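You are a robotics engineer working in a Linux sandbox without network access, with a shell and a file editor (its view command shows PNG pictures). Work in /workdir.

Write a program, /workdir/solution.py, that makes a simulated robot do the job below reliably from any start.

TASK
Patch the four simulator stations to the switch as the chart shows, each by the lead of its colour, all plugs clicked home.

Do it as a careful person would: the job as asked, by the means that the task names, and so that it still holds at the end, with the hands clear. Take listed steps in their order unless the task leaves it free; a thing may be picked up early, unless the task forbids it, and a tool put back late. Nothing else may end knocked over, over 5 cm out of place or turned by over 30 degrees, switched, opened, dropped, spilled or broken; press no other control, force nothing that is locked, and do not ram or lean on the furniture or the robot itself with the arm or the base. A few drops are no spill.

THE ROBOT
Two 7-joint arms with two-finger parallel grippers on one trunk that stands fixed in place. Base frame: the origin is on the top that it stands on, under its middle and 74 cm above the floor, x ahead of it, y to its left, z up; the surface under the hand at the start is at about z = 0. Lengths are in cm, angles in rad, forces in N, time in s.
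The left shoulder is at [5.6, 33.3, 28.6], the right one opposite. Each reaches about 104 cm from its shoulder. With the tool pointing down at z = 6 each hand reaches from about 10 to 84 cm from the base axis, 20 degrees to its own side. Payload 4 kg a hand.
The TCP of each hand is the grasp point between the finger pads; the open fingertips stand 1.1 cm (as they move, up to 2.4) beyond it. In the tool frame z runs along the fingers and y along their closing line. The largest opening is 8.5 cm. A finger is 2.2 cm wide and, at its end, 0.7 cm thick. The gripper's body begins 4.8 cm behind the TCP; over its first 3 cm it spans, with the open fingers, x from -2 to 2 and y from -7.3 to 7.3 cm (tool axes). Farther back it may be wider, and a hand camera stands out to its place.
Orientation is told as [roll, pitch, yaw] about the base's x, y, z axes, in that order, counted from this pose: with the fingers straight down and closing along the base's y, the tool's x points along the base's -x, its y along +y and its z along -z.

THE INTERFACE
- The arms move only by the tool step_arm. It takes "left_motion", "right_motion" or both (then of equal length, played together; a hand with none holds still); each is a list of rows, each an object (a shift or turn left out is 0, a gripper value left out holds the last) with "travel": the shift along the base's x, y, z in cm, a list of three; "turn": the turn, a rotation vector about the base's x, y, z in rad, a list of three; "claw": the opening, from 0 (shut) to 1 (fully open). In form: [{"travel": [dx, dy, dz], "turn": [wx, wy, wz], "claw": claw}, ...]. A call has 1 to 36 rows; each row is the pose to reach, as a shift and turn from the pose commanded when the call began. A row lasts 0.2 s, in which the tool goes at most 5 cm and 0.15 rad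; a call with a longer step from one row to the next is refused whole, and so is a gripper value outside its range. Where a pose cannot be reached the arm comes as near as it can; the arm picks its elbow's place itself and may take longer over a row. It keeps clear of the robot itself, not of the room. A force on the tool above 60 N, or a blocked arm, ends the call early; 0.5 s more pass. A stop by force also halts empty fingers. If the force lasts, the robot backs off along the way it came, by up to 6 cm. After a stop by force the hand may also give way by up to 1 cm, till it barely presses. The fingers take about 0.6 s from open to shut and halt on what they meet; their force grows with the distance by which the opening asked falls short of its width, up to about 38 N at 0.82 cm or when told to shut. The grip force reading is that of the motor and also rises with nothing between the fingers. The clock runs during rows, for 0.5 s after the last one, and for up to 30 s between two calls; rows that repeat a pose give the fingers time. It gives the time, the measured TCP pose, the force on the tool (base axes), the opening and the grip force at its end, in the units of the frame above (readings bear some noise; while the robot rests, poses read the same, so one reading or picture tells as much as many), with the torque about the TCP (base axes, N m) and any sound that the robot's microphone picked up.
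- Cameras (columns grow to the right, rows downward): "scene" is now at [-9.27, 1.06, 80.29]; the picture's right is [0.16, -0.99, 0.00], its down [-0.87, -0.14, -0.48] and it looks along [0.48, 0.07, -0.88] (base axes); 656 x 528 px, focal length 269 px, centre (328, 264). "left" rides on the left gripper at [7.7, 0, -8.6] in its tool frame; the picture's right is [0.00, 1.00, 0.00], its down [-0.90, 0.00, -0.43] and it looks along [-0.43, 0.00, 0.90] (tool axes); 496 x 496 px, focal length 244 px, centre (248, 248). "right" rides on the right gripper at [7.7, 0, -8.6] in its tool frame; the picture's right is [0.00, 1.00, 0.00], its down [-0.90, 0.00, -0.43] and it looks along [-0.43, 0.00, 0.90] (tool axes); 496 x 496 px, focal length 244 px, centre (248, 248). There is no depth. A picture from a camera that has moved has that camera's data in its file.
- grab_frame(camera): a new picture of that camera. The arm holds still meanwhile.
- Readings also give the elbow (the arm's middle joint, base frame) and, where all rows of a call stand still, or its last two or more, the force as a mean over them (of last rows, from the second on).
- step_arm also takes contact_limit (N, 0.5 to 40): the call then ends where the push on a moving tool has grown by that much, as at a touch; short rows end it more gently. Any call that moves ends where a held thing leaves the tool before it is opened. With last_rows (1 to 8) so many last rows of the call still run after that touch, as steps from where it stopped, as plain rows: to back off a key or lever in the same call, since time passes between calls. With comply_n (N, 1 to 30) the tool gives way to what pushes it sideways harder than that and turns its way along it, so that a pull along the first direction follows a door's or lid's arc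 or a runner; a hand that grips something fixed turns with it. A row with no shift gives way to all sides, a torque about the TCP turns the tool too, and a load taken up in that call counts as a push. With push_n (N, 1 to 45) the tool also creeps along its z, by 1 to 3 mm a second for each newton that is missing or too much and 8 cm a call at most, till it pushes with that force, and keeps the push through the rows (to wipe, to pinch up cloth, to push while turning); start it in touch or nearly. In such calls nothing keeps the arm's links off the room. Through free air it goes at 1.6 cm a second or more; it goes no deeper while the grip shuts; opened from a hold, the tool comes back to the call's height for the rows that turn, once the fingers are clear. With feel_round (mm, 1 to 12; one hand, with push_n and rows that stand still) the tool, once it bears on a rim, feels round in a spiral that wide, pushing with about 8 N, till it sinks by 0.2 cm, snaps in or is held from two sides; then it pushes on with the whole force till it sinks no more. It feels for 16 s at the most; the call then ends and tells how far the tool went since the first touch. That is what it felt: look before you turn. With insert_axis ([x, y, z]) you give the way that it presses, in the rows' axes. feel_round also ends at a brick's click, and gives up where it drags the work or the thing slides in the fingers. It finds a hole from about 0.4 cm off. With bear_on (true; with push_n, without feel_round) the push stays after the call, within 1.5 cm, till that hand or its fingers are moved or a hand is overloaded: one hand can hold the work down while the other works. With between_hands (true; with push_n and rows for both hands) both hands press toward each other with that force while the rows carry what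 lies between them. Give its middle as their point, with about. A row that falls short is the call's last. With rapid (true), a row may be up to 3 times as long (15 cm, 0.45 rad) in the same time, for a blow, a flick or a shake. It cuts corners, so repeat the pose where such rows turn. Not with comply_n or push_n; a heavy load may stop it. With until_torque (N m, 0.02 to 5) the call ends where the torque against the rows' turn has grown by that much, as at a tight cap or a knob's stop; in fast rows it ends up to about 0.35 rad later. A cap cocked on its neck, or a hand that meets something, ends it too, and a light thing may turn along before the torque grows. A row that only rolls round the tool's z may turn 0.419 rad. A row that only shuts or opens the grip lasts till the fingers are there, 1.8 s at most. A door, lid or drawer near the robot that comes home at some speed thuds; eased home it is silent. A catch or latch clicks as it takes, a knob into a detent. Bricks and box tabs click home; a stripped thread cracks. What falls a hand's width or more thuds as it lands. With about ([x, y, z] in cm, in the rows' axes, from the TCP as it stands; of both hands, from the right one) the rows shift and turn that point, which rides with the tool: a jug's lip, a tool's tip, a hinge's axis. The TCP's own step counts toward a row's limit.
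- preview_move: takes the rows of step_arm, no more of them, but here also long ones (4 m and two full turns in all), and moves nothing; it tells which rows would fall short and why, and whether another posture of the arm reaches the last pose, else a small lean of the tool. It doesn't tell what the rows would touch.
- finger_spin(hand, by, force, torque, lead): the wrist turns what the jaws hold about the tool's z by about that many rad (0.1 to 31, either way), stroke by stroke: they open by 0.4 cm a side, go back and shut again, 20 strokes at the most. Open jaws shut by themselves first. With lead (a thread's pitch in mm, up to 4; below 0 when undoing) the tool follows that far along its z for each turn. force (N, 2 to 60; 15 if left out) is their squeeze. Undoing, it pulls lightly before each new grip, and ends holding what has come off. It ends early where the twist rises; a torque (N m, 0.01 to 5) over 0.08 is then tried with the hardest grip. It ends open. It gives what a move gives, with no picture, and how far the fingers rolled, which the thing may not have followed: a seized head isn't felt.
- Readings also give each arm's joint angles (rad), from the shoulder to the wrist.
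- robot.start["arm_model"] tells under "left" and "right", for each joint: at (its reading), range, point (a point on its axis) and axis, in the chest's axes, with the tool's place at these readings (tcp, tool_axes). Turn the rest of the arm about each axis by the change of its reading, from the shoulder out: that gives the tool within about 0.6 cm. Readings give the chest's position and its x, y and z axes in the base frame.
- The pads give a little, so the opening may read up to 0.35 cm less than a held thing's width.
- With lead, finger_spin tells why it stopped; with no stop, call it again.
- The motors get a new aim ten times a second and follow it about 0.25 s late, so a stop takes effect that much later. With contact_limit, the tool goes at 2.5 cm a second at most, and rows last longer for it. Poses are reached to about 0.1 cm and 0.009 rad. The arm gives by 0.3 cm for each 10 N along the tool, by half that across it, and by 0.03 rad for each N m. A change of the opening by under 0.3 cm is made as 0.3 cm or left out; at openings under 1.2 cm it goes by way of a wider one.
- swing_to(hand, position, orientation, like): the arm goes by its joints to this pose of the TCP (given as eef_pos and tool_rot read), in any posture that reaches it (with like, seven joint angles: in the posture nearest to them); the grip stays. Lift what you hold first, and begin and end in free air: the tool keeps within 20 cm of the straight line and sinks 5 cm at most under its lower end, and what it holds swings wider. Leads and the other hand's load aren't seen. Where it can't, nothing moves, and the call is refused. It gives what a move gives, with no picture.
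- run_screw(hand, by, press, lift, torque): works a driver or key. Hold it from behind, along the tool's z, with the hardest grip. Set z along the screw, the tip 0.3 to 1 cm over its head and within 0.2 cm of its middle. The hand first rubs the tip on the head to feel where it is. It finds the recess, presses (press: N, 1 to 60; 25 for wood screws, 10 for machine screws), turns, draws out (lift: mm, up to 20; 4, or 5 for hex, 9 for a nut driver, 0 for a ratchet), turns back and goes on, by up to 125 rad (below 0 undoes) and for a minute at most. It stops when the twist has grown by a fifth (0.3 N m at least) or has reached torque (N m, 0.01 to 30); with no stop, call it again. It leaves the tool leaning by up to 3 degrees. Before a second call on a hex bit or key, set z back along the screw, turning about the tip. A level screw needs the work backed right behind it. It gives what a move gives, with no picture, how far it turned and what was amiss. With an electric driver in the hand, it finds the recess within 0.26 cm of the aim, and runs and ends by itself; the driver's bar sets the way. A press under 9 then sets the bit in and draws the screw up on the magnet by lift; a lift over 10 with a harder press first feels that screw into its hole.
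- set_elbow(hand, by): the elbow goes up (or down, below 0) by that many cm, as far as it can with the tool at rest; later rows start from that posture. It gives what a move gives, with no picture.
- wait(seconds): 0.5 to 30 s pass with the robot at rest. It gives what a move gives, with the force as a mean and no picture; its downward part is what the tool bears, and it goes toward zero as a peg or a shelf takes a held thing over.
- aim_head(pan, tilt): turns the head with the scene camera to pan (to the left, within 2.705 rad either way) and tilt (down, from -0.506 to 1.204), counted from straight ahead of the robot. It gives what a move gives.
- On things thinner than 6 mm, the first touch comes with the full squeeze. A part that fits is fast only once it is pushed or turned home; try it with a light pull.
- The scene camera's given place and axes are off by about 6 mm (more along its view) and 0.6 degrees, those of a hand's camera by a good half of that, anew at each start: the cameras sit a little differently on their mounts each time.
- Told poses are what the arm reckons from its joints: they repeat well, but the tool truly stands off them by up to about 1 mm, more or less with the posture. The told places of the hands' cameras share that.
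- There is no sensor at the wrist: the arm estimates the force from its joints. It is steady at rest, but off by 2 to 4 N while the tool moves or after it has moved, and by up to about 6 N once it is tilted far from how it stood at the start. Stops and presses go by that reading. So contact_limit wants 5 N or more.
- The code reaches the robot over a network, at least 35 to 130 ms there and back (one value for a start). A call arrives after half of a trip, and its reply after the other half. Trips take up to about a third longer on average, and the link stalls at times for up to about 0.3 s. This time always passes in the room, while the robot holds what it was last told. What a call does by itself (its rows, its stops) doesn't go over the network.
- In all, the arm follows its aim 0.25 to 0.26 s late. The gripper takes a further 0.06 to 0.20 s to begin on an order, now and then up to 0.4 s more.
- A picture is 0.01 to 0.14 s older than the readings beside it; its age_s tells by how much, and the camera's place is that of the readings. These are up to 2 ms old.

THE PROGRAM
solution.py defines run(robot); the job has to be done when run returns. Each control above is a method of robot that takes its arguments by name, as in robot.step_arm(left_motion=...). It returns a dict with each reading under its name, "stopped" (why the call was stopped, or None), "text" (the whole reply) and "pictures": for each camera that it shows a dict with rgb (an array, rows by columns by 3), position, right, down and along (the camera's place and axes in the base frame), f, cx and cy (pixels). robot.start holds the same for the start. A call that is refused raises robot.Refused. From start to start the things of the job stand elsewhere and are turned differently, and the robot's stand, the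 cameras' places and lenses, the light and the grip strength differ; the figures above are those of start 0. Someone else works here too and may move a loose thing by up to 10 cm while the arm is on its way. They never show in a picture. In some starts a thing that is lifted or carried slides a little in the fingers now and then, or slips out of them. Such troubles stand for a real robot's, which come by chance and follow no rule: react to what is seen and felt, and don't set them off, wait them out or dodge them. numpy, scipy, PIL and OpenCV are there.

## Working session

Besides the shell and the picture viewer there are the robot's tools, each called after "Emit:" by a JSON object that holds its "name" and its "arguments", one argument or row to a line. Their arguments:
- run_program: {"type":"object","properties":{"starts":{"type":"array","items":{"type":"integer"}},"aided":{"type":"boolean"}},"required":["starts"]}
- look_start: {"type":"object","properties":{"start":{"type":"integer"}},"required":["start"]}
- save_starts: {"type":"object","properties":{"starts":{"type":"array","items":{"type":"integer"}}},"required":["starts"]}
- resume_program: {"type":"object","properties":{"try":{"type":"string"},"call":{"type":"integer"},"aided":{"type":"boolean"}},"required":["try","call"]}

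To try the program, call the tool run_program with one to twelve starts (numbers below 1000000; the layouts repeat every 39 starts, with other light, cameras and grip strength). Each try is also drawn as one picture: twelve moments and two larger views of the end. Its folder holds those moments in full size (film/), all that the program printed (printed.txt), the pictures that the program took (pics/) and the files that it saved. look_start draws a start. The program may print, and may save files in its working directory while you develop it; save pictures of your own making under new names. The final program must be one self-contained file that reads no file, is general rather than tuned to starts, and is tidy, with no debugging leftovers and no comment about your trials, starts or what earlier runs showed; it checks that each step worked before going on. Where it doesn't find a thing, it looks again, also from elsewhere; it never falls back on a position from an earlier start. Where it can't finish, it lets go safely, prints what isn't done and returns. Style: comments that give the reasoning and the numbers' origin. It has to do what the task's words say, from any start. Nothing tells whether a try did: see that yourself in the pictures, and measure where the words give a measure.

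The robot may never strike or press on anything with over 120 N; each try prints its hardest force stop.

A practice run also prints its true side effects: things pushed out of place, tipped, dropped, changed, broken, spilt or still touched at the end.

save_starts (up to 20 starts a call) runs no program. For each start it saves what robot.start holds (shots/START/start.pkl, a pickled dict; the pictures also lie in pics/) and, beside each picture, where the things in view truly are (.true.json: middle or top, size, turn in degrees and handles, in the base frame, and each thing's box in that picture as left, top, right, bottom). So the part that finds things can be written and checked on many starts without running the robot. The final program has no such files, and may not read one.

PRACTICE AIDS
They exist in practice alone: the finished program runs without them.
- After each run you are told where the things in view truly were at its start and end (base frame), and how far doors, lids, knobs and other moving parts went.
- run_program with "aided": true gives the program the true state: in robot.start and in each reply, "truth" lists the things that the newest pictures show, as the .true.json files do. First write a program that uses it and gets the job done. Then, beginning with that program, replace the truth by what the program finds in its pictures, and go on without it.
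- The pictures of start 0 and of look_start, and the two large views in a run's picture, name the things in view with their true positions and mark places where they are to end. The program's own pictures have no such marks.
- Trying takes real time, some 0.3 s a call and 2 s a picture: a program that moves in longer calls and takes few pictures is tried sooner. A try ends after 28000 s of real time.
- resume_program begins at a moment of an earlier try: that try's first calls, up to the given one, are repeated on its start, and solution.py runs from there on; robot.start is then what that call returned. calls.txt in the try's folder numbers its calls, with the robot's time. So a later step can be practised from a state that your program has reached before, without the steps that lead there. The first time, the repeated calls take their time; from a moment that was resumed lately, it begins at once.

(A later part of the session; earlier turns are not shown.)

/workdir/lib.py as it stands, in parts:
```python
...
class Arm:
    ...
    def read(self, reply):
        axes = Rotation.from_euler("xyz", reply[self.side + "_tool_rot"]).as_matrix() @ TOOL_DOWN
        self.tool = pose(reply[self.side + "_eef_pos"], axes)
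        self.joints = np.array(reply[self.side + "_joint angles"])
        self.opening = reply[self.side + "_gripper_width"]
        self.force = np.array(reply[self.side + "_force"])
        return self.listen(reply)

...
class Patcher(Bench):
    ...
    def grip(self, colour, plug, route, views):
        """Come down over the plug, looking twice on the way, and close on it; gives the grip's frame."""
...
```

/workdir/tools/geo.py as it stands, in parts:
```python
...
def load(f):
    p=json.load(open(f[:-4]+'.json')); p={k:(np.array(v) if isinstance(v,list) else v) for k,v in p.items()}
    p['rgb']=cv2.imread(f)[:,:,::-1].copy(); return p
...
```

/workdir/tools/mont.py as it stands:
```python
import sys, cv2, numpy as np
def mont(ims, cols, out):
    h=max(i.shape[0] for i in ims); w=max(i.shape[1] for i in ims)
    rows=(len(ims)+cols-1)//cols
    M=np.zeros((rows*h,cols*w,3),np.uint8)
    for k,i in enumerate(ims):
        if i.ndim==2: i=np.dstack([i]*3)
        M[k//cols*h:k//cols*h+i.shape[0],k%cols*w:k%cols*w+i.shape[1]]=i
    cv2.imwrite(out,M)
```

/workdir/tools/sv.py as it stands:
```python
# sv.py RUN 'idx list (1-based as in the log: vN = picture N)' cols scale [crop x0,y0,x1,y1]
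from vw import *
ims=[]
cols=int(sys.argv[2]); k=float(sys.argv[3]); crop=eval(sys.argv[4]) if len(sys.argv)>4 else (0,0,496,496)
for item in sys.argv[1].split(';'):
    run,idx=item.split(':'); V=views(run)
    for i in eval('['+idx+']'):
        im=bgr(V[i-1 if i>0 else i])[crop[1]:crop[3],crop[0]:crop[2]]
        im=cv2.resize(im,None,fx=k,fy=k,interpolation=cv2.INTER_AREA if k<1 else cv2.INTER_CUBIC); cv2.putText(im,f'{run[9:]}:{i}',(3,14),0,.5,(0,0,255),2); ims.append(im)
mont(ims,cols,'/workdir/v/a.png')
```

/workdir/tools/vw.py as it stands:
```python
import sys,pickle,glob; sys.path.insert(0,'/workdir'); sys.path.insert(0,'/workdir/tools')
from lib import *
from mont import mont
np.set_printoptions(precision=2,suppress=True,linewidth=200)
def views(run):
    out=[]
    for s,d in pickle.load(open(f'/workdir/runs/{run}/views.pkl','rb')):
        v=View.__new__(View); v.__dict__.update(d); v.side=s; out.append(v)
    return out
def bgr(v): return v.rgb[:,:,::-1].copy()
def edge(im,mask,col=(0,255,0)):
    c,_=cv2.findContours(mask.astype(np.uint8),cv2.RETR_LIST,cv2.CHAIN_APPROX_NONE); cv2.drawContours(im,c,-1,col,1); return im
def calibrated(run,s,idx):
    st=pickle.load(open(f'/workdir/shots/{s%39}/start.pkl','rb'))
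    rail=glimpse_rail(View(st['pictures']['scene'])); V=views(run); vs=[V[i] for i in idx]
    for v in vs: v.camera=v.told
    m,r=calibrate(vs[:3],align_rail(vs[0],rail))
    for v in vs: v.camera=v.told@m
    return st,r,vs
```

```bash
cd /workdir; for s in 39 52 56 53 75 67; do python tools/att.py 040_start$s | sed -E 's/ \| \([^)]*\) h[-0-9]+ p[-0-9]+ r[-0-9]+ T[-0-9?]+/ |/' | awk 'NR==1 || / [A-Z]{3,}[^K]|POP|OUT|sweep|short|tug|touch/' | cut -c1-150; done
```

```text
== 040_start39 [41.67, 11.0]
 346 v46 yel (-11,-2) h96 p7 r0 T0 l70 p0L | l80 spot(-19,-4) w1.39 CLASS
 642 v74 yel tug
1221 v133 gre (-21,13) h-151 p-0 r90 T0 r46 p7R ref ref ref ref NOWAY
1537 v163 pur (-15,3) h120 p-0 r90 T0 l62 p1L w1.39 CLASS
== 040_start52 [31.64, 16.15]
 136 v22 red (-6,14) h-91 p-0 r0 T0 r70/0.26 p2F w1.52 ASKEW
 172 v27 red (-6,14) h-93 p-0 r0 T0 r70/0.26 p2F | r80/0.26 spot(-12,19) w1.52 ASKEW
 253 v37 red (-15,8) h-90 p-7 r0 T5 r54 p5F w1.40 CLASS
 286 v42 red (-15,8) h-91 p-7 r0 T5 r54 p5F w1.40 CLASS
 316 v47 red (-10,9) h-57 p0 r0 T0 r-54/0.41 p5F w1.64 CLASS
 411 v56 red (-8,16) h-12 p-0 r-180 T4 r30 p5B w1.40 est(0.4,-0.2,0.6) sweep est(0.4,-0.2,1.0) OFFPORT
 576 v73 red (-16,2) h-91 p3 r-19 T-5 r70/-0.30 p2F w1.44 est(-0.4,-0.1,0.9) sweep est(-0.6,0.1,0.9) OFFPORT
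 684 v82 red (-17,3) h-73 p-4 r-35 T0 r70/-0.41 p2F | r80/-0.41 spot(-12,8) w1.33 CLASS
== 040_start56 [31.77, 15.96]
 188 v27 red (-12,14) h-119 p-0 r0 T0 r-54 p5R | r80 spot(-19,12) w1.31 laid NOWAY
 482 v55 yel (-8,5) h99 p-0 r90 T0 l-62 p0L w1.31 CLASS
 684 v70 gre (-19,27) h-117 p-0 r0 T0 r70/-0.41 p4F w1.60 ASKEW
 798 v78 gre (-19,27) h-115 p-12 r-0 T0 r62/-0.40 p4F | l100/-0.41 spot(-12,15) PREVIEW
 891 v84 gre (-15,26) h-110 p-0 r0 T0 r70 p4F | l100/-0.41 spot(-12,15) ref ref ref ref NOWAY
 975 v90 gre (-19,27) h-114 p-6 r-0 T0 r-62/-0.41 p4F | l100/-0.41 spot(-12,15) grip-short
1056 v97 gre (-15,26) h-110 p-0 r0 T0 r70 p4F | l100/-0.41 spot(-12,15) ref ref ref NOWAY
1188 v106 gre (-22,24) h-142 p-0 r-0 T0 r54/-0.26 p4F w1.52 ASKEW back_away-short ref
== 040_start53 [41.69, 16.02]
  80 v16 red (-8,22) h-96 p0 r-0 T0 r70/0.13 p5F w1.48 ASKEW
 329 v42 yel (-7,7) h98 p-0 r-0 T0 r62/-0.13 p6F w1.48 ASKEW
 448 v55 yel (-12,6) h119 p-0 r-0 T0 r30/-0.13 p0F w1.29 CLASS
 526 v63 yel (-12,6) h120 p-0 r90 T0 l-62 p0L w1.29 plug_in-touch
 596 v69 yel (-12,6) h122 p-7 r90 T7 l70 p0L w1.37 CLASS
 707 v79 yel (-11,12) h114 p-6 r90 T8 l62 p0L w1.33 plug_in-touch
 777 v85 yel (-11,12) h114 p-8 r90 T9 l54 p0L w1.29 plug_in-touch
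 850 v91 yel (-12,12,z1.2) h113 p-10 r90 T10 l-54 p0L w1.33 POP#378 OK
     OUT yellow
 952 v105 yel (3,0,z6.7) h25 p-29 r103 T? l38/0.20 p6R w1.48 >p6F est(0.6,1.1,0.1) sweep est(0.1,0.2,0.2) NOSNAP NOCLICK
1089 v116 yel (-6,5,z1.7) h-115 p-24 r19 T21 l46/0.27 p6F w1.48 ASKEW
1130 v121 yel (-6,5,z1.6) h-117 p-17 r57 T20 l38/0.39 p6F | l80/0.12 spot(-11,8) w1.44 est(-0.5,0.2,0.8) sweep OK
== 040_start75 [41.79, 15.98]
 190 v26 red (-9,30) h-158 p-0 r-0 T2 l-62 p2L w1.40 CLASS
 477 v55 yel (-12,-1) h125 p-0 r90 T0 r30/-0.26 p0F w1.40 est(-0.1,-0.3,0.9) sweep est(-0.5,-0.2,0.9) OFFPORT
 818 v81 gre (-16,21) h-149 p-0 r90 T0 l46 p7F w1.32 CLASS
1041 v105 pur (-10,12) h156 p-0 r90 T0 r62/-0.13 p8R w1.36 CLASS
1127 v113 pur (-10,12) h154 p-0 r-180 T0 l54/-0.26 p8F w1.36 est(0.4,-0.3,1.1) sweep est(0.7,0.3,1.1) OFFPORT
1250 v122 pur (-9,11,z1.6) h139 p-25 r129 T23 l30/-0.37 p8F | l80/0.37 spot(-15,5) w1.44 est(0.5,0.4,1.1) sweep est(0.6,0.7,1.3) OFFPORT
1360 v131 pur (-8,11) h122 p0 r-0 T0 l54/-0.13 p8F w1.36 est(0.3,0.2,1.1) sweep est(0.1,0.2,1.1) OFFPORT
1545 v148 pur (-14,0) h166 p-1 r90 T0 l54 p8F w1.32 CLASS
1618 v156 pur (-14,0) h165 p-0 r90 T0 r54 p8R w1.32 LEFT
1679 v162 pur (-7,-4) h-157 p-7 r90 T6 r62/0.13 p8R w1.32 plug_in-touch
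== 040_start67 [31.74, 15.99]
 179 v27 red (-13,15) h-118 p-5 r0 T0 r54 p5F w1.33 CLASS
 472 v54 yel (-13,3) h124 p-0 r-0 T0 r24/-0.26 p0F | r80 spot(-8,8) w1.33 CLASS
 516 v59 yel (-13,4) h123 p-0 r90 T0 r46 p0R | r80 spot(-8,8) w1.33 SLIP
1012 v100 pur (-17,-2) h87 p0 r-0 T0 l54 p8F | r80 spot(-11,1) MOVED 0.28/0.26
```

```bash
cd /workdir/tools; python sv.py '040_start40:189,190,191,200,209,216,226,235,246' 3 1.0
```

```text
(no output)
```

View /workdir/v/a.png

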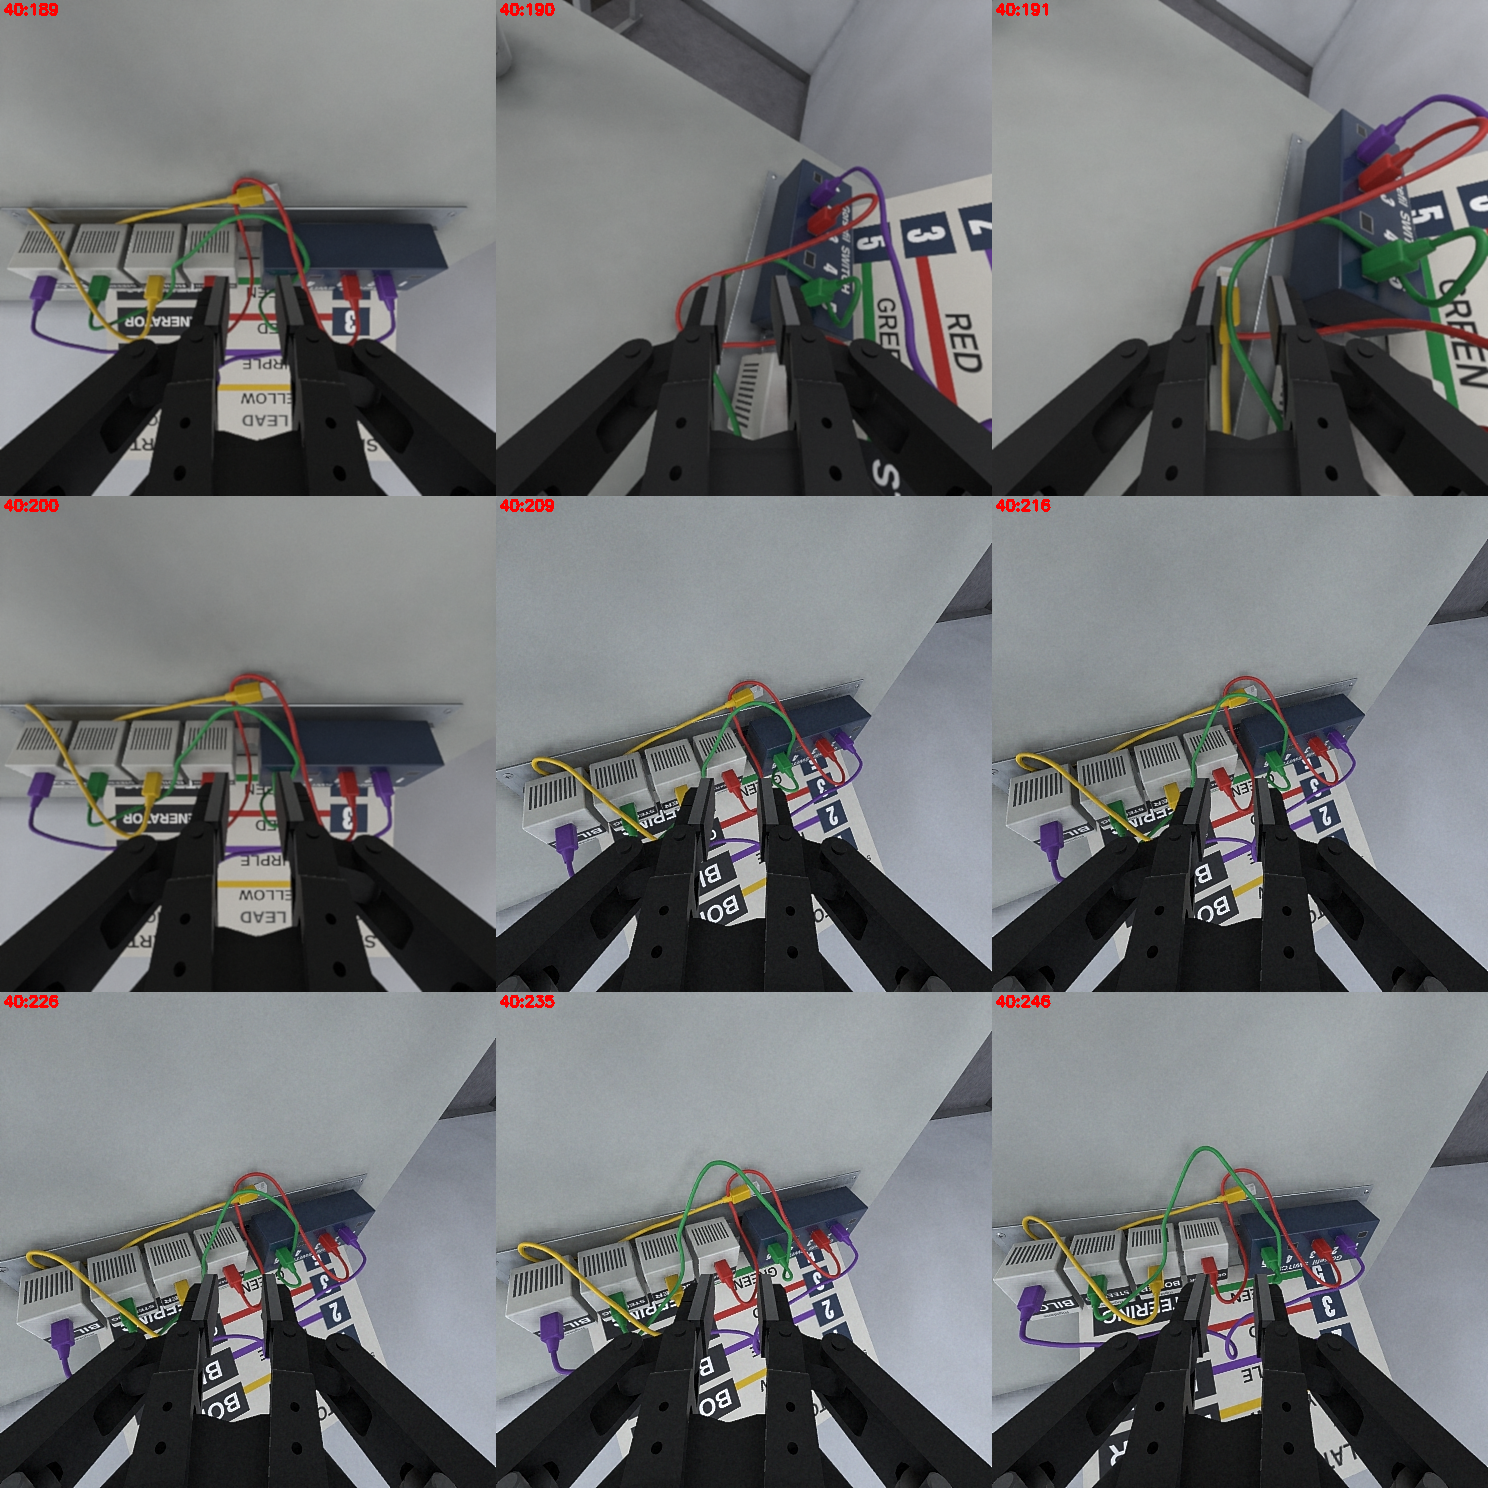

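```bash
cd /workdir; awk '$1>2150 && $1<2230' runs/040_start40/log.txt | cut -c1-330; echo; awk '$1>537 && $1<702' runs/040_start70/log.txt | grep -v "in_port" | cut -c1-300 | head -24
```

```text
2152.8 #940 v235 look_for yellow left ['[36.59 18.41  1.25] nose[-0.25  0.97  0.06] roll-8'] T[(array([36.8, 19. ,  0.7]), 12, 90, 1.3)] (5.4s)
2169.1 #951 v240 cord_line yellow n 41 [[37.2, 16.2, 1.1], [38.4, 13.2, 0.2], [39.3, 9.6, 0.2], [39.2, 6.2, 1.6], [38.2, 9.2, 2.1], [38.7, 12.4, 0.2], [37.2, 15.6, 1.5], [36.5, 19.1, 2.3], [37.6, 18.0, 0.2], [38.0, 14.2, 0.8], [38.8, 10.3, 0.3]] (2.8s)
2169.1 #951 v240 cord_line green n 41 [[41.7, 21.2, 9.7], [38.0, 21.5, 8.6], [34.7, 19.4, 8.4], [31.8, 17.1, 7.1], [30.0, 15.0, 4.4], [32.5, 12.8, 2.6], [35.6, 10.9, 3.9], [38.5, 9.8, 6.3], [40.6, 8.0, 8.8], [41.5, 4.4, 10.1], [42.4, 2.5, 7.5]] (2.8s)
2169.1 #951 v240 cord_line red n 41 [[41.7, 28.0, 9.7], [41.7, 26.4, 13.1], [40.1, 23.6, 11.5], [38.8, 22.7, 7.8], [36.8, 22.0, 4.4], [34.3, 20.8, 1.7], [34.0, 19.0, 0.2], [34.4, 21.0, 3.1], [37.5, 22.2, 5.1], [39.0, 23.0, 8.7], [40.9, 24.3, 11.9]] (2.7s)
2169.1 #951 v240 cord_line purple n 41 [[41.7, 31.4, 9.7], [42.2, 29.3, 12.6], [42.2, 25.4, 13.1], [42.2, 21.5, 13.6], [42.3, 17.5, 14.0], [42.3, 14.1, 15.7], [41.7, 10.2, 15.5], [42.6, 6.7, 13.9], [43.0, 2.9, 12.8], [42.5, -0.9, 12.1], [40.8, -2.5, 9.4]] (2.7s)
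2169.1 #951 v240 cord_holds 68 (8.2s)
2169.1 #951 v240 pull [37.76 15.34 -1.41] nose[ 0.37 -0.89 -0.28] roll-0 lean 62 to [25.67 17.06  3.1 ] (0.0s)
2207.7 #959 v240     step_arm {'contact_limit': 10} stopped in row 5 (right hand): the force on the tool changed by as much as was asked; the commanded pose now lies on the row's line, as far along as the tool got [] ['F[-2.3 -0.6 -3.7] at[36.64 15.43  6.76] w2.37']
2208.7 #960 v240 SETBACK in pull_cord : the fingers missed the yellow cord  mis 0.18/0.08
2218.1 #963 v240 withdraw to [28.9  15.45 16.81] (0.0s)
2229.8 #971 v243 look_for yellow right ['[37.05 18.55  0.67] nose[-0.19  0.98 -0.  ] roll-0'] T[(array([36.8, 19. ,  0.7]), 12, 90, 1.3)] (2.1s)
2229.8 #971 v243 way_to_port left plug[37. 19.] port 0 lean 70 roll -0.41 cost 19.0 [-0.  1.] way[-0.27  0.   24.56] (0.3s)
2229.8 #971 v243 way_to_spot right plug[37. 19.] port None lean 80 roll -0.41 cost 15.8 [30.23 16.97  0.65] nose[-0.71  0.71  0.  ] roll0 way[0.56 0.   0.  ] (1.7s)

 537.5 #233 v61 look_for red right ['[38.51 38.43  1.25] nose[ 0.12 -0.99 -0.  ] roll25'] T[(array([38.7, 37.7,  1.2]), -174, 90, 2.1), (array([41.7, 52.8,  7. ]), -90, 1, 8.8)] (2.7s)
 537.5 #233 v61 way_to_port none (0.0s)
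 537.5 #233 v61 way_to_spot none (0.1s)
 577.7 #252 v67 cord_line red n 41 [[38.2, 40.7, 1.3], [35.9, 43.3, 0.7], [31.9, 43.4, 0.7], [27.9, 42.9, 0.7], [24.5, 43.4, 0.2], [24.8, 47.2, 0.9], [26.7, 49.8, 3.1], [29.6, 50.6, 5.7], [32.7, 50.6, 8.2], [35.8, 51.2, 10.7], [39.4, 52.0, 12.0]] (2.2s)
 577.7 #252 v67 cord_holds 94 (0.0s)
 577.7 #252 v67 pull [36.98 42.92 -1.02] nose[-0.87  0.48 -0.11] roll0 lean 80 to [29.87 33.96  3.01] (0.0s)
 606.7 #260 v67 SETBACK in pull_cord : the fingers missed the red cord  mis 0.35/0.19
 618.9 #264 v67 withdraw to [27.55 42.01 16.55] (0.0s)
 643.1 #277 v71 look_for red left ['[38.58 38.69  1.35] nose[ 0.05 -1.    0.06] roll26'] T[(array([38.7, 37.9,  1.2]), -176, 90, 2.1), (array([41.7, 52.8,  7. ]), -90, 1, 8.8)] (1.7s)
 643.1 #277 v71 way_to_port none (0.0s)
 643.1 #277 v71 way_to_spot none (0.1s)
 660.5 #290 v76 cord_line red n 41 [[38.5, 41.0, 1.2], [36.2, 43.5, 0.2], [32.2, 43.3, 0.4], [28.3, 42.6, 0.7], [24.8, 43.1, 0.2], [24.8, 46.7, 0.9], [26.5, 49.4, 3.1], [29.5, 50.2, 5.6], [32.6, 50.4, 8.1], [35.7, 51.0, 10.6], [39.2, 51.9, 12.1]] (2.6s)
 660.5 #290 v76 cord_holds 92 (0.0s)
 660.5 #290 v76 pull [34.06 43.51 -1.59] nose[-1.   -0.04  0.06] roll-0 lean 80 to [30.72 31.37  2.71] (0.0s)
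 695.3 #300 v76 withdraw to [26.78 31.38 11.23] (0.0s)
 695.3 #300 v76 pull_cord pulled T[(array([38.7, 37.9,  1.2]), -176, 90, 2.1), (array([41.7, 52.8,  7. ]), -90, 1, 8.8)] (3.2s)
 701.4 #305 v78 look_across none (0.0s)
 701.4 #305 v78 look_for red left ['[36.48 28.39  1.13] nose[-0.36 -0.93  0.04] roll35'] T[(array([36.3, 27.6,  0.9]), 159, 90, 1.8), (array([41.7, 52.8,  7. ]), -90, 1, 8.8)] (2.1s)
 701.4 #305 v78 way_to_port none (0.0s)
 701.4 #305 v78 way_to_spot left plug[36. 28.] port None lean 118 roll 0.13 cost 15.4 [30.13 45.35  0.65] nose[-0.71  0.71  0.  ] roll0 way[4.26 0.   0.  ] (1.1s)
```

```bash
cd /workdir; cat > tools/offport.py <<'EOF'
import sys,re,glob,numpy as np
def nums(s): return [float(x) for x in re.findall(r'-?\d+\.?\d*',s)]
OFF=np.array([13.6,10.2,6.8,3.4,0,-7.2,-12.8,-18.4,-24])
for f in sorted(glob.glob(f'/workdir/runs/{sys.argv[1]}*/log.txt')):
    L=open(f).read().split('\n'); last=None
    for i,l in enumerate(L):
        if ' survey ' in l: row=nums(l[l.index('survey'):])[:2]
        if ' grip w' in l: grip=l[l.index('grip'):].split('(')[0]; holds=[]
        if 'onward_route port' in l: route=l[l.index('port'):].split('run')[0]
        if ' check_hold ' in l and 'tip' in l: holds.append(l)
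        if 'SEAT est' in l and not any('SWEPT' in k for k in L[i-4:i]):
            rest=[]
            for k in L[i+1:]:
                if 'look_for' in k: break
                rest.append(k)
            bad=any('SWEPT' in k or 'slipped' in k for k in rest)
            if bad==(len(sys.argv)<3):
                def show(h):
                    a=nums(h[h.index(' at '):h.index(' T[')]); t=nums(h[h.index(' T['):]); 
                    return 'lean%s %s T-est%s yaw%d tilt%d'%(re.search(r'lean(\S+)',h)[1],re.search(r'mis (\S+)',h)[1],np.round(np.array(t[:3])-a,1),t[3],t[4]) if len(t)>4 else 'noT'
                after=[k for k in rest if ' check_hold tip' in k][:1]
                print(f.split('/')[3][9:],l.split()[2],grip[5:12],route,'|',show(holds[-1]),'| est',np.round(nums(l[l.index('est'):]),1),'|',show(after[0]) if after else '')
EOF
python tools/offport.py 040; echo; python tools/offport.py 040 ok | cut -c1-110 | head -24
```

```text
40 v24 w 1.40  port 4 seat[1. 0.]  | lean24.4 0.18/0.11 T-est[ 0.1  0.  -0.2] yaw-89 tilt12 | est [-0.3 -0.1  1. ] | 
40 v73 w 1.40  port 5 seat[-1.  0.]  | lean54.1 0.09/0.04 T-est[ 0.1 -0.2 -0. ] yaw-89 tilt1 | est [-0.5  0.1  0.9] | lean54.2 0.10/0.04 T-est[ 0.2 -0.2 -0.1] yaw-91 tilt9
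40 v94 w 1.60  port 2 seat[-1.  0.]  | lean37.8 0.13/0.02 T-est[ 0.2 -0.1 -0.1] yaw-83 tilt1 | est [0.6 0.1 1.1] | lean37.8 0.11/0.03 T-est[ 0.4 -0.2 -0.1] yaw-93 tilt8
40 v116 w 1.33  port 2 seat[-0.  1.]  | lean62.6 0.16/0.14 T-est[ 0.1 -0.2 -0.2] yaw89 tilt6 | est [-0.1  0.4  1. ] | lean62.7 0.09/0.08 T-est[ 0.1 -0.3 -0.2] yaw89 tilt9
43 v19 w 1.44  port 2 seat[-1. -0.]  | lean62.1 0.19/0.18 T-est[-0.  -0.  -0.2] yaw90 tilt4 | est [-0.3 -0.1  1.2] | lean62.2 0.18/0.16 T-est[-0.  -0.  -0.2] yaw88 tilt7
52 v60 w 1.40  port 5 seat[1. 0.]  | lean30.2 0.10/0.04 T-est[-0.2 -0.  -0.1] yaw-90 tilt2 | est [ 0.4 -0.2  0.6] | lean30.1 0.12/0.05 T-est[-0.2 -0.  -0.2] yaw-90 tilt6
52 v77 w 1.44  port 2 seat[-1. -0.]  | lean69.3 0.08/0.02 T-est[ 0.1 -0.1 -0.1] yaw-88 tilt8 | est [-0.4 -0.1  0.9] | lean69.2 0.09/0.02 T-est[ 0.1 -0.1  0. ] yaw-90 tilt10
53 v109 w 1.48  port 6 seat[-1. -0.]  | lean37.9 0.30/0.13 T-est[0.6 0.1 1.6] yaw96 tilt157 | est [0.6 1.2 0. ] | lean37.8 0.25/0.10 T-est[0.5 0.  1.5] yaw98 tilt157
53 v125 w 1.44  port 6 seat[-1. -0.]  | lean38.3 0.11/0.06 T-est[ 0.3  0.  -0.2] yaw93 tilt3 | est [-0.5  0.2  0.8] | lean38.3 0.14/0.05 T-est[ 0.4 -0.2 -0.1] yaw91 tilt6
62 v53 w 1.41  port 6 seat[-1. -0.]  | lean54.1 0.09/0.04 T-est[-0.  -0.  -0.1] yaw89 tilt5 | est [ 0.2 -0.   0.8] | lean54.1 0.10/0.06 T-est[-0.1 -0.  -0.1] yaw89 tilt5
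67 v63 w 1.33  port 0 seat[ 0. -1.]  | lean46.1 0.08/0.04 T-est[ 0.  -0.1 -0.1] yaw-90 tilt4 | est [-0.1  0.3  0.6] | 
70 v56 w 1.33  port 5 seat[ 0. -1.]  | lean62.4 0.17/0.15 T-est[ 0.1  0.1 -0.2] yaw93 tilt4 | est [ 0.  -0.6  1. ] | lean62.6 0.21/0.20 T-est[ 0.   0.1 -0.1] yaw91 tilt11
70 v135 w 1.29  port 0 seat[0. 1.]  | lean46.2 0.14/0.13 T-est[-0.  -0.3 -0.1] yaw77 tilt16 | est [0.2 0.6 0.8] | 
75 v59 w 1.40  port 0 seat[-1. -0.]  | lean30.1 0.12/0.06 T-est[ 0.1 -0.  -0. ] yaw177 tilt1 | est [-0.1 -0.3  0.9] | lean30.1 0.10/0.03 T-est[ 0.2  0.1 -0.1] yaw-176 tilt9
75 v117 w 1.36  port 8 seat[-1. -0.]  | lean55.5 0.09/0.07 T-est[-0.1  0.  -0. ] yaw-5 tilt2 | est [ 0.4 -0.3  1.1] | lean55.6 0.09/0.07 T-est[-0.1  0.2  0. ] yaw0 tilt4
75 v126 w 1.44  port 8 seat[-1. -0.]  | lean30.3 0.07/0.04 T-est[ 0.2  0.2 -0.1] yaw-88 tilt2 | est [0.5 0.4 1.1] | lean30.3 0.09/0.03 T-est[ 0.2  0.1 -0.1] yaw-91 tilt1
75 v135 w 1.36  port 8 seat[-1. -0.]  | lean54.7 0.08/0.07 T-est[-0.2  0.2 -0.1] yaw-1 tilt8 | est [0.3 0.2 1.1] | lean54.8 0.06/0.05 T-est[-0.4  0.1 -0.1] yaw-6 tilt13

39 v23 w 1.39  port 2 seat[-1.  0.]  | lean69.7 0.09/0.03 T-est[-0.   0.  -0.1] yaw90 tilt1 | est [-0.   0.1  
39 v34 w 1.33  port 5 seat[ 0. -1.]  | lean38.3 0.06/0.03 T-est[-0.   0.1  0.1] yaw90 tilt1 | est [ 0.  -0.   
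39 v42 w 1.39  port 6 seat[-1. -0.]  | lean46.3 0.08/0.02 T-est[ 0.   0.1 -0. ] yaw91 tilt1 | est [-0.   0.   
39 v129 w 1.39  port 4 seat[-1.  0.]  | lean62.5 0.18/0.14 T-est[-0.1  0.1 -0. ] yaw90 tilt2 | est [ 0.1 -0.1 
39 v140 w 1.28  port 7 seat[-0. -1.]  | lean54.1 0.08/0.06 T-est[ 0.2  0.  -0.1] yaw89 tilt1 | est [-0.2 -0.2 
39 v156 w 1.39  port 8 seat[-1. -0.]  | lean61.9 0.08/0.06 T-est[ 0.   0.1 -0. ] yaw90 tilt1 | est [-0.2  0.  
39 v175 w 1.39  port 1 seat[-1.  0.]  | lean38.2 0.08/0.03 T-est[-0.1  0.1  0. ] yaw90 tilt1 | est [-0.1 -0.1 
39 v183 w 1.45  port 0 seat[-1.  0.]  | lean38.2 0.10/0.04 T-est[ 0.1  0.  -0.1] yaw92 tilt2 | est [-0.  -0.  
40 v32 w 1.40  port 4 seat[1. 0.]  | lean24.1 0.11/0.05 T-est[ 0.  -0.  -0.2] yaw-89 tilt0 | est [ 0.1 -0.1  0
40 v65 w 1.33  port 7 seat[-0. -1.]  | lean62.0 0.11/0.04 T-est[ 0. -0. -0.] yaw-91 tilt1 | est [-0.1 -0.2  0.
40 v82 w 1.44  port 5 seat[-1.  0.]  | lean45.9 0.07/0.04 T-est[-0.  -0.1  0. ] yaw-86 tilt1 | est [-0.2  0.1 
40 v148 w 1.44  port 2 seat[-1.  0.]  | lean30.3 0.10/0.04 T-est[ 0.1 -0.2 -0.1] yaw90 tilt3 | est [-0.   0.1 
40 v156 w 1.44  port 8 seat[-1.  0.]  | lean38.2 0.07/0.05 T-est[ 0.  -0.2 -0.1] yaw89 tilt1 | est [0.1 0.2 0.
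40 v172 w 1.27  port 1 seat[-0.  1.]  | lean63.1 0.13/0.09 T-est[ 0.  -0.1  0. ] yaw90 tilt0 | est [0.  0.  0.
40 v183 w 1.40  port 6 seat[-1.  0.]  | lean54.3 0.08/0.02 T-est[-0.  -0.2 -0. ] yaw91 tilt1 | est [-0.1 -0.  
43 v30 w 1.32  port 5 seat[ 0. -1.]  | lean37.8 0.06/0.04 T-est[-0.  0. -0.] yaw90 tilt1 | est [-0.1 -0.   0.6
43 v41 w 1.40  port 4 seat[-1. -0.]  | lean70.1 0.07/0.05 T-est[-0.1 -0.2  0. ] yaw90 tilt1 | est [-0.2  0.1  
43 v48 w 1.27  port 7 seat[ 0. -1.]  | lean30.0 0.06/0.05 T-est[-0.1 -0.  -0.1] yaw90 tilt0 | est [-0.1 -0.3  
43 v64 w 1.44  port 8 seat[-1. -0.]  | lean46.1 0.12/0.04 T-est[-0.1 -0.1 -0.1] yaw88 tilt0 | est [-0.1  0.   
43 v85 w 1.40  port 1 seat[-1. -0.]  | lean38.0 0.09/0.02 T-est[-0.1 -0.2 -0.1] yaw90 tilt0 | est [-0.1  0.1  
43 v96 w 1.40  port 6 seat[-1. -0.]  | lean45.9 0.12/0.02 T-est[ 0.1 -0.1 -0.1] yaw89 tilt1 | est [-0.3  0.   
43 v104 w 1.27  port 0 seat[-0.  1.]  | lean54.0 0.06/0.04 T-est[-0.  -0.1  0. ] yaw90 tilt1 | est [-0.2  0.1 
52 v69 w 1.40  port 5 seat[1. 0.]  | lean24.3 0.12/0.03 T-est[ 0.1 -0.1  0. ] yaw-89 tilt1 | est [ 0.1 -0.1  0
52 v91 w 1.33  port 2 seat[ 0. -1.]  | lean54.7 0.18/0.16 T-est[-0.1 -0.1 -0.3] yaw-88 tilt2 | est [ 0.  -0.1 
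```

```bash
cd /workdir/tools; cat vw.py | head -20; cat > tilt.py <<'EOF'
import pickle,numpy as np,sys
np.set_printoptions(precision=2,suppress=True,linewidth=200)
for item in sys.argv[1].split(';'):
    run,idx=item.split(':'); V=pickle.load(open(f'/workdir/runs/040_start{run}/views.pkl','rb'))
    for i in eval('['+idx+']'):
        side,v=V[i-1]; n=v['note']
        if not n: print(run,i,'no note'); continue
        P=n[2]; t=min([t for t in v['truth'] if n[1] in t['name']],key=lambda t:np.linalg.norm(np.array(t['centre'])-P[:3,3]))
        print(run,i,'nose',P[:3,0],'est tilt %.0f'%np.degrees(np.arccos(-P[2,0])),'true',t['tilt'],t['yaw'],'tip est',P[:3,3]+2.5*P[:3,0])
EOF
python tilt.py '40:73,74,75,94,95,96,116,117,118;52:60,61,62,77,78,79;70:56,57,58;75:126,127,128;43:19,20,21;53:125,126;62:53,54'; python sv.py '040_start40:73,74,75;040_start52:60,61,62' 3 1.6 100,180,400,420
```

```text
import sys,pickle,glob; sys.path.insert(0,'/workdir'); sys.path.insert(0,'/workdir/tools')
from lib import *
from mont import mont
np.set_printoptions(precision=2,suppress=True,linewidth=200)
def views(run):
    out=[]
    for s,d in pickle.load(open(f'/workdir/runs/{run}/views.pkl','rb')):
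        v=View.__new__(View); v.__dict__.update(d); v.side=s; out.append(v)
    return out
def bgr(v): return v.rgb[:,:,::-1].copy()
def edge(im,mask,col=(0,255,0)):
    c,_=cv2.findContours(mask.astype(np.uint8),cv2.RETR_LIST,cv2.CHAIN_APPROX_NONE); cv2.drawContours(im,c,-1,col,1); return im
def calibrated(run,s,idx):
    st=pickle.load(open(f'/workdir/shots/{s%39}/start.pkl','rb'))
    rail=glimpse_rail(View(st['pictures']['scene'])); V=views(run); vs=[V[i] for i in idx]
    for v in vs: v.camera=v.told
    m,r=calibrate(vs[:3],align_rail(vs[0],rail))
    for v in vs: v.camera=v.told@m
    return st,r,vs
40 73 nose [ 0.01  0.01 -1.  ] est tilt 1 true 1 -89.0 tip est [37.71 14.04  6.6 ]
40 74 nose [ 0.04 -0.01 -1.  ] est tilt 3 true 9 -91.0 tip est [41.3  14.06  5.91]
40 75 nose [ 0.04  0.03 -1.  ] est tilt 3 true 17 -90.0 tip est [40.89 14.01  5.91]
40 94 nose [ 0.   -0.02 -1.  ] est tilt 1 true 1 -83.0 tip est [37.7  28.07  6.68]
40 95 nose [ 0.01  0.02 -1.  ] est tilt 1 true 8 -93.0 tip est [42.32 28.12  6.34]
40 96 nose [ 0.02  0.04 -1.  ] est tilt 2 true 25 -92.0 tip est [40.84 27.97  6.23]
40 116 nose [-0.02 -0.   -1.  ] est tilt 1 true 6 89.0 tip est [37.62 27.94  6.61]
40 117 nose [-0.02 -0.03 -1.  ] est tilt 2 true 9 89.0 tip est [41.52 28.29  5.94]
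40 118 nose [ 0.02 -0.02 -1.  ] est tilt 2 true 11 90.0 tip est [41.48 28.34  5.82]
52 60 nose [ 0. -0. -1.] est tilt 0 true 2 -90.0 tip est [27.69  8.95  6.64]
52 61 nose [-0.01  0.03 -1.  ] est tilt 2 true 6 -90.0 tip est [32.03  8.79  5.72]
52 62 nose [ 0.  0. -1.] est tilt 0 true 7 -89.0 tip est [32.07  8.76  6.23]
52 77 nose [ 0.01  0.   -1.  ] est tilt 1 true 8 -88.0 tip est [27.68 22.92  6.62]
52 78 nose [ 0.04  0.02 -1.  ] est tilt 2 true 10 -90.0 tip est [31.36 22.94  5.83]
52 79 nose [ 0.06 -0.03 -1.  ] est tilt 4 true 14 -90.0 tip est [31.23 22.97  5.83]
70 56 nose [ 0.05 -0.   -1.  ] est tilt 3 true 4 93.0 tip est [37.73 38.89  6.64]
70 57 nose [-0.02  0.04 -1.  ] est tilt 2 true 11 91.0 tip est [41.63 38.44  5.98]
70 58 nose [ 0.01  0.04 -1.  ] est tilt 3 true 12 90.0 tip est [41.51 38.51  5.84]
75 126 nose [ 0.   -0.03 -1.  ] est tilt 2 true 2 -88.0 tip est [37.95 -8.2   6.62]
75 127 nose [ 0.   -0.03 -1.  ] est tilt 2 true 1 -91.0 tip est [42.49 -7.78  6.32]
75 128 nose [ 0. -0. -1.] est tilt 0 true 1 -86.0 tip est [42.57 -7.49  6.36]
43 19 nose [-0.   -0.05 -1.  ] est tilt 3 true 4 90.0 tip est [32.82 17.83  6.54]
43 20 nose [ 0.02 -0.02 -1.  ] est tilt 2 true 7 88.0 tip est [36.59 17.79  6.11]
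43 21 nose [ 0.01  0.02 -1.  ] est tilt 1 true 6 90.0 tip est [36.68 17.79  5.72]
53 125 nose [-0.01  0.01 -1.  ] est tilt 1 true 3 93.0 tip est [37.73  3.21  6.53]
53 126 nose [ 0.01 -0.03 -1.  ] est tilt 2 true 6 91.0 tip est [41.24  3.4   5.96]
62 53 nose [ 0.   -0.02 -1.  ] est tilt 1 true 5 89.0 tip est [37.62  3.11  6.77]
62 54 nose [ 0.02 -0.   -1.  ] est tilt 1 true 5 89.0 tip est [41.93  3.22  5.88]
```

View /workdir/v/a.png

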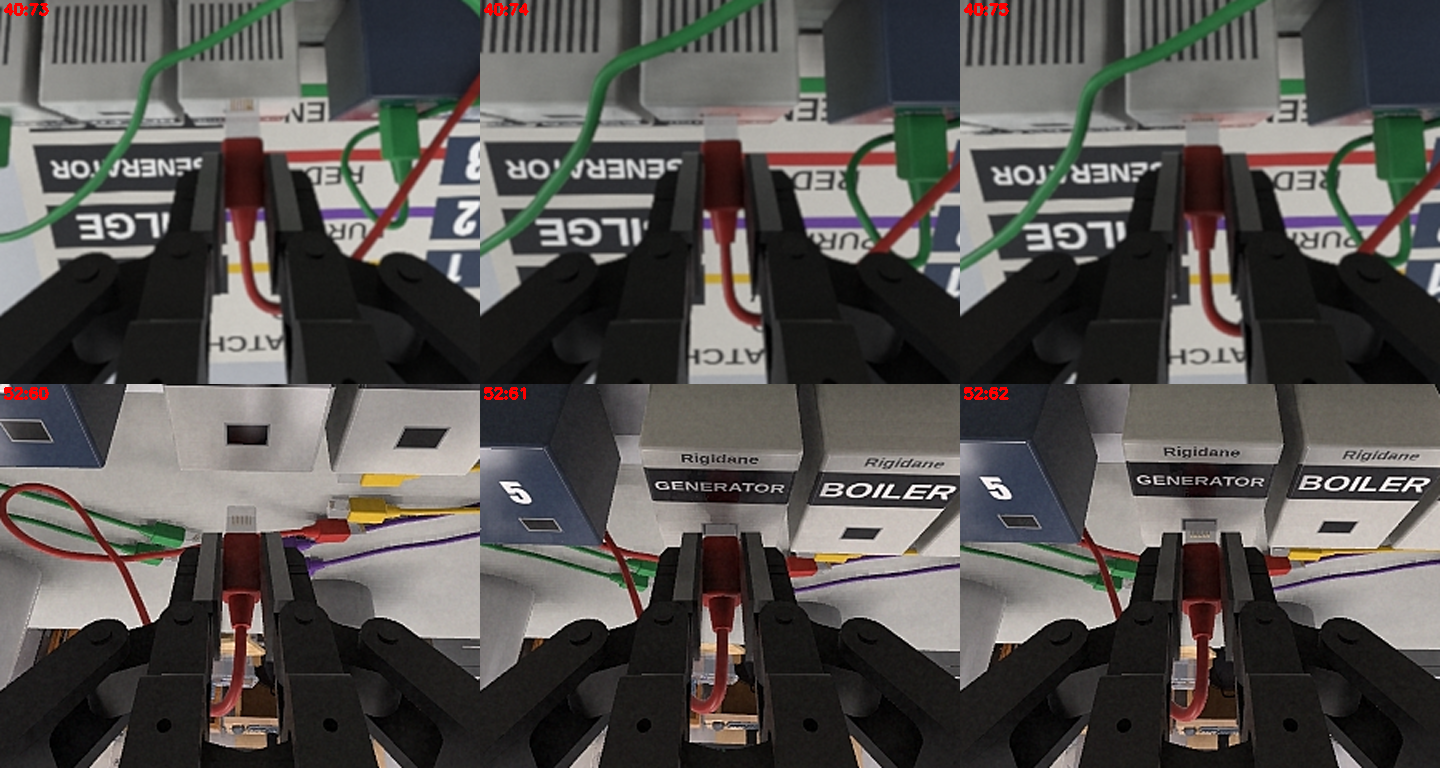

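```bash
cd /workdir; cat tools/state.py; cat > tools/wclass.py <<'EOF'
import sys,re,glob,numpy as np
from collections import Counter,defaultdict
def nums(s): return [float(x) for x in re.findall(r'-?\d+\.?\d*',s)]
T=defaultdict(Counter)
for f in sorted(glob.glob('/workdir/runs/0[234][0-9]*/log.txt')):
    if int(f.split('/')[3][:3])<24: continue
    L=open(f).read().split('\n'); hold=None
    for i,l in enumerate(L):
        if ' grip w' in l: w=float(l.split()[5]); hold=None
        if ' check_hold tip' in l and ' T[(' in l: hold=nums(l[l.index(' T['):])
        m=re.search(r"feel_round.* w(\d\.\d\d)'\]",l)
        if m and hold and hold[4]<20:
            off=abs((hold[3]%180)-90); w2=float(m[1])
            T[w2]['ok' if off<12 else 'askew' if off<60 else 'WRONG']+=1
            if off>=12: print(f.split('/')[3],l.split()[2],w,w2,hold[3:5])
            hold=None
for w in sorted(T): print(w,dict(T[w]))
EOF
python tools/wclass.py
```

```text
# rebuild a Patcher's knowledge from a run's views and log
from vw import *
import re
def state(run, upto):
    s=int(run.split('start')[1]); V=views(run); L=open(f'/workdir/runs/{run}/log.txt').read()
    st=pickle.load(open(f'/workdir/shots/{s%39}/start.pkl','rb')); st['text']=''
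    out=dict(mount={},rail={})
    for m in re.finditer(r'v(\d+) survey (\w+) \[\s*([\d.]+)\s+([\d.]+)',L):
        n=int(m.group(1)); vs=V[n-3:n]; side=m.group(2)
        out['mount'][side]=np.linalg.solve(vs[0].told,vs[0].camera) if False else None
        rail0=pose([float(m.group(3)),float(m.group(4)),0],np.eye(3))
        for v in vs: v.camera=v.told
        mount,rail=calibrate(vs,align_rail(vs[0],rail0)); out['mount'][side]=mount; out['rail'][side]=rail
    n=int(re.search(r'v(\d+) study_chart',L).group(1)); side=V[n-1].side
    out['chart']=locate_chart([v for v in V[:n] if v.side==side],out['rail'][side])
    out['filled']={int(m.group(3)):m.group(2) for m in re.finditer(r'#(\d+) v\d+ push_home DONE (\w+) (\d)',L) if int(m.group(1))<=upto}
    return st,V,out
APPLY='''
def restore(robot, S):
    P=Patcher(robot); P.chart=np.array(S['chart']); P.filled=dict(S['filled'])
    for a in P.arms: a.mount=np.array(S['mount'][a.side]); P.rail=a.rail=np.array(S['rail'][a.side])
    P.arms[0].latches=len(P.filled)
    P.patches={'red':(2,5),'yellow':(0,6),'green':(4,7),'purple':(1,8)}
    P.last_seen={c:placed(P.rail,[-12,8 if c in('red','green') else -10,0]) for c in P.patches}
    return P
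'''
exec(APPLY)
def lit(x): return {k:lit(v) for k,v in x.items()} if isinstance(x,dict) else (np.round(x,6).tolist() if isinstance(x,np.ndarray) else x)
if __name__=='__main__':
    # state.py RUN CALL 'python body using P' -> tools/x_resume.py (append after dev_log)
    st,V,S=state(sys.argv[1],int(sys.argv[2]))
    open('/workdir/tools/x_resume.py','w').write(APPLY+'STATE=%r\n'%lit(S)+'def _run(robot):\n    P=restore(robot,STATE)\n'+''.join('    '+l+'\n' for l in sys.argv[3].split('\n')))
035_start11 v64 1.36 1.27 [176.0, 1.0]
037_start23 v67 1.36 1.33 [176.0, 1.0]
037_start35 v79 1.35 0.24 [-164.0, 6.0]
040_start70 v135 1.29 0.0 [77.0, 16.0]
040_start75 v59 1.4 1.32 [177.0, 1.0]
040_start75 v60 1.4 1.32 [-176.0, 9.0]
040_start75 v117 1.36 1.32 [-5.0, 2.0]
040_start75 v118 1.36 1.32 [0.0, 4.0]
040_start75 v135 1.36 1.32 [-1.0, 8.0]
040_start75 v136 1.36 1.32 [-6.0, 13.0]
0.0 {'askew': 1}
0.24 {'WRONG': 1}
1.27 {'ok': 43, 'WRONG': 1}
1.28 {'ok': 19}
1.29 {'ok': 20}
1.3 {'ok': 5}
1.31 {'ok': 5}
1.32 {'ok': 42, 'WRONG': 6}
1.33 {'ok': 43, 'WRONG': 1}
1.39 {'ok': 82}
1.4 {'ok': 196}
1.41 {'ok': 109}
1.44 {'ok': 5}
```

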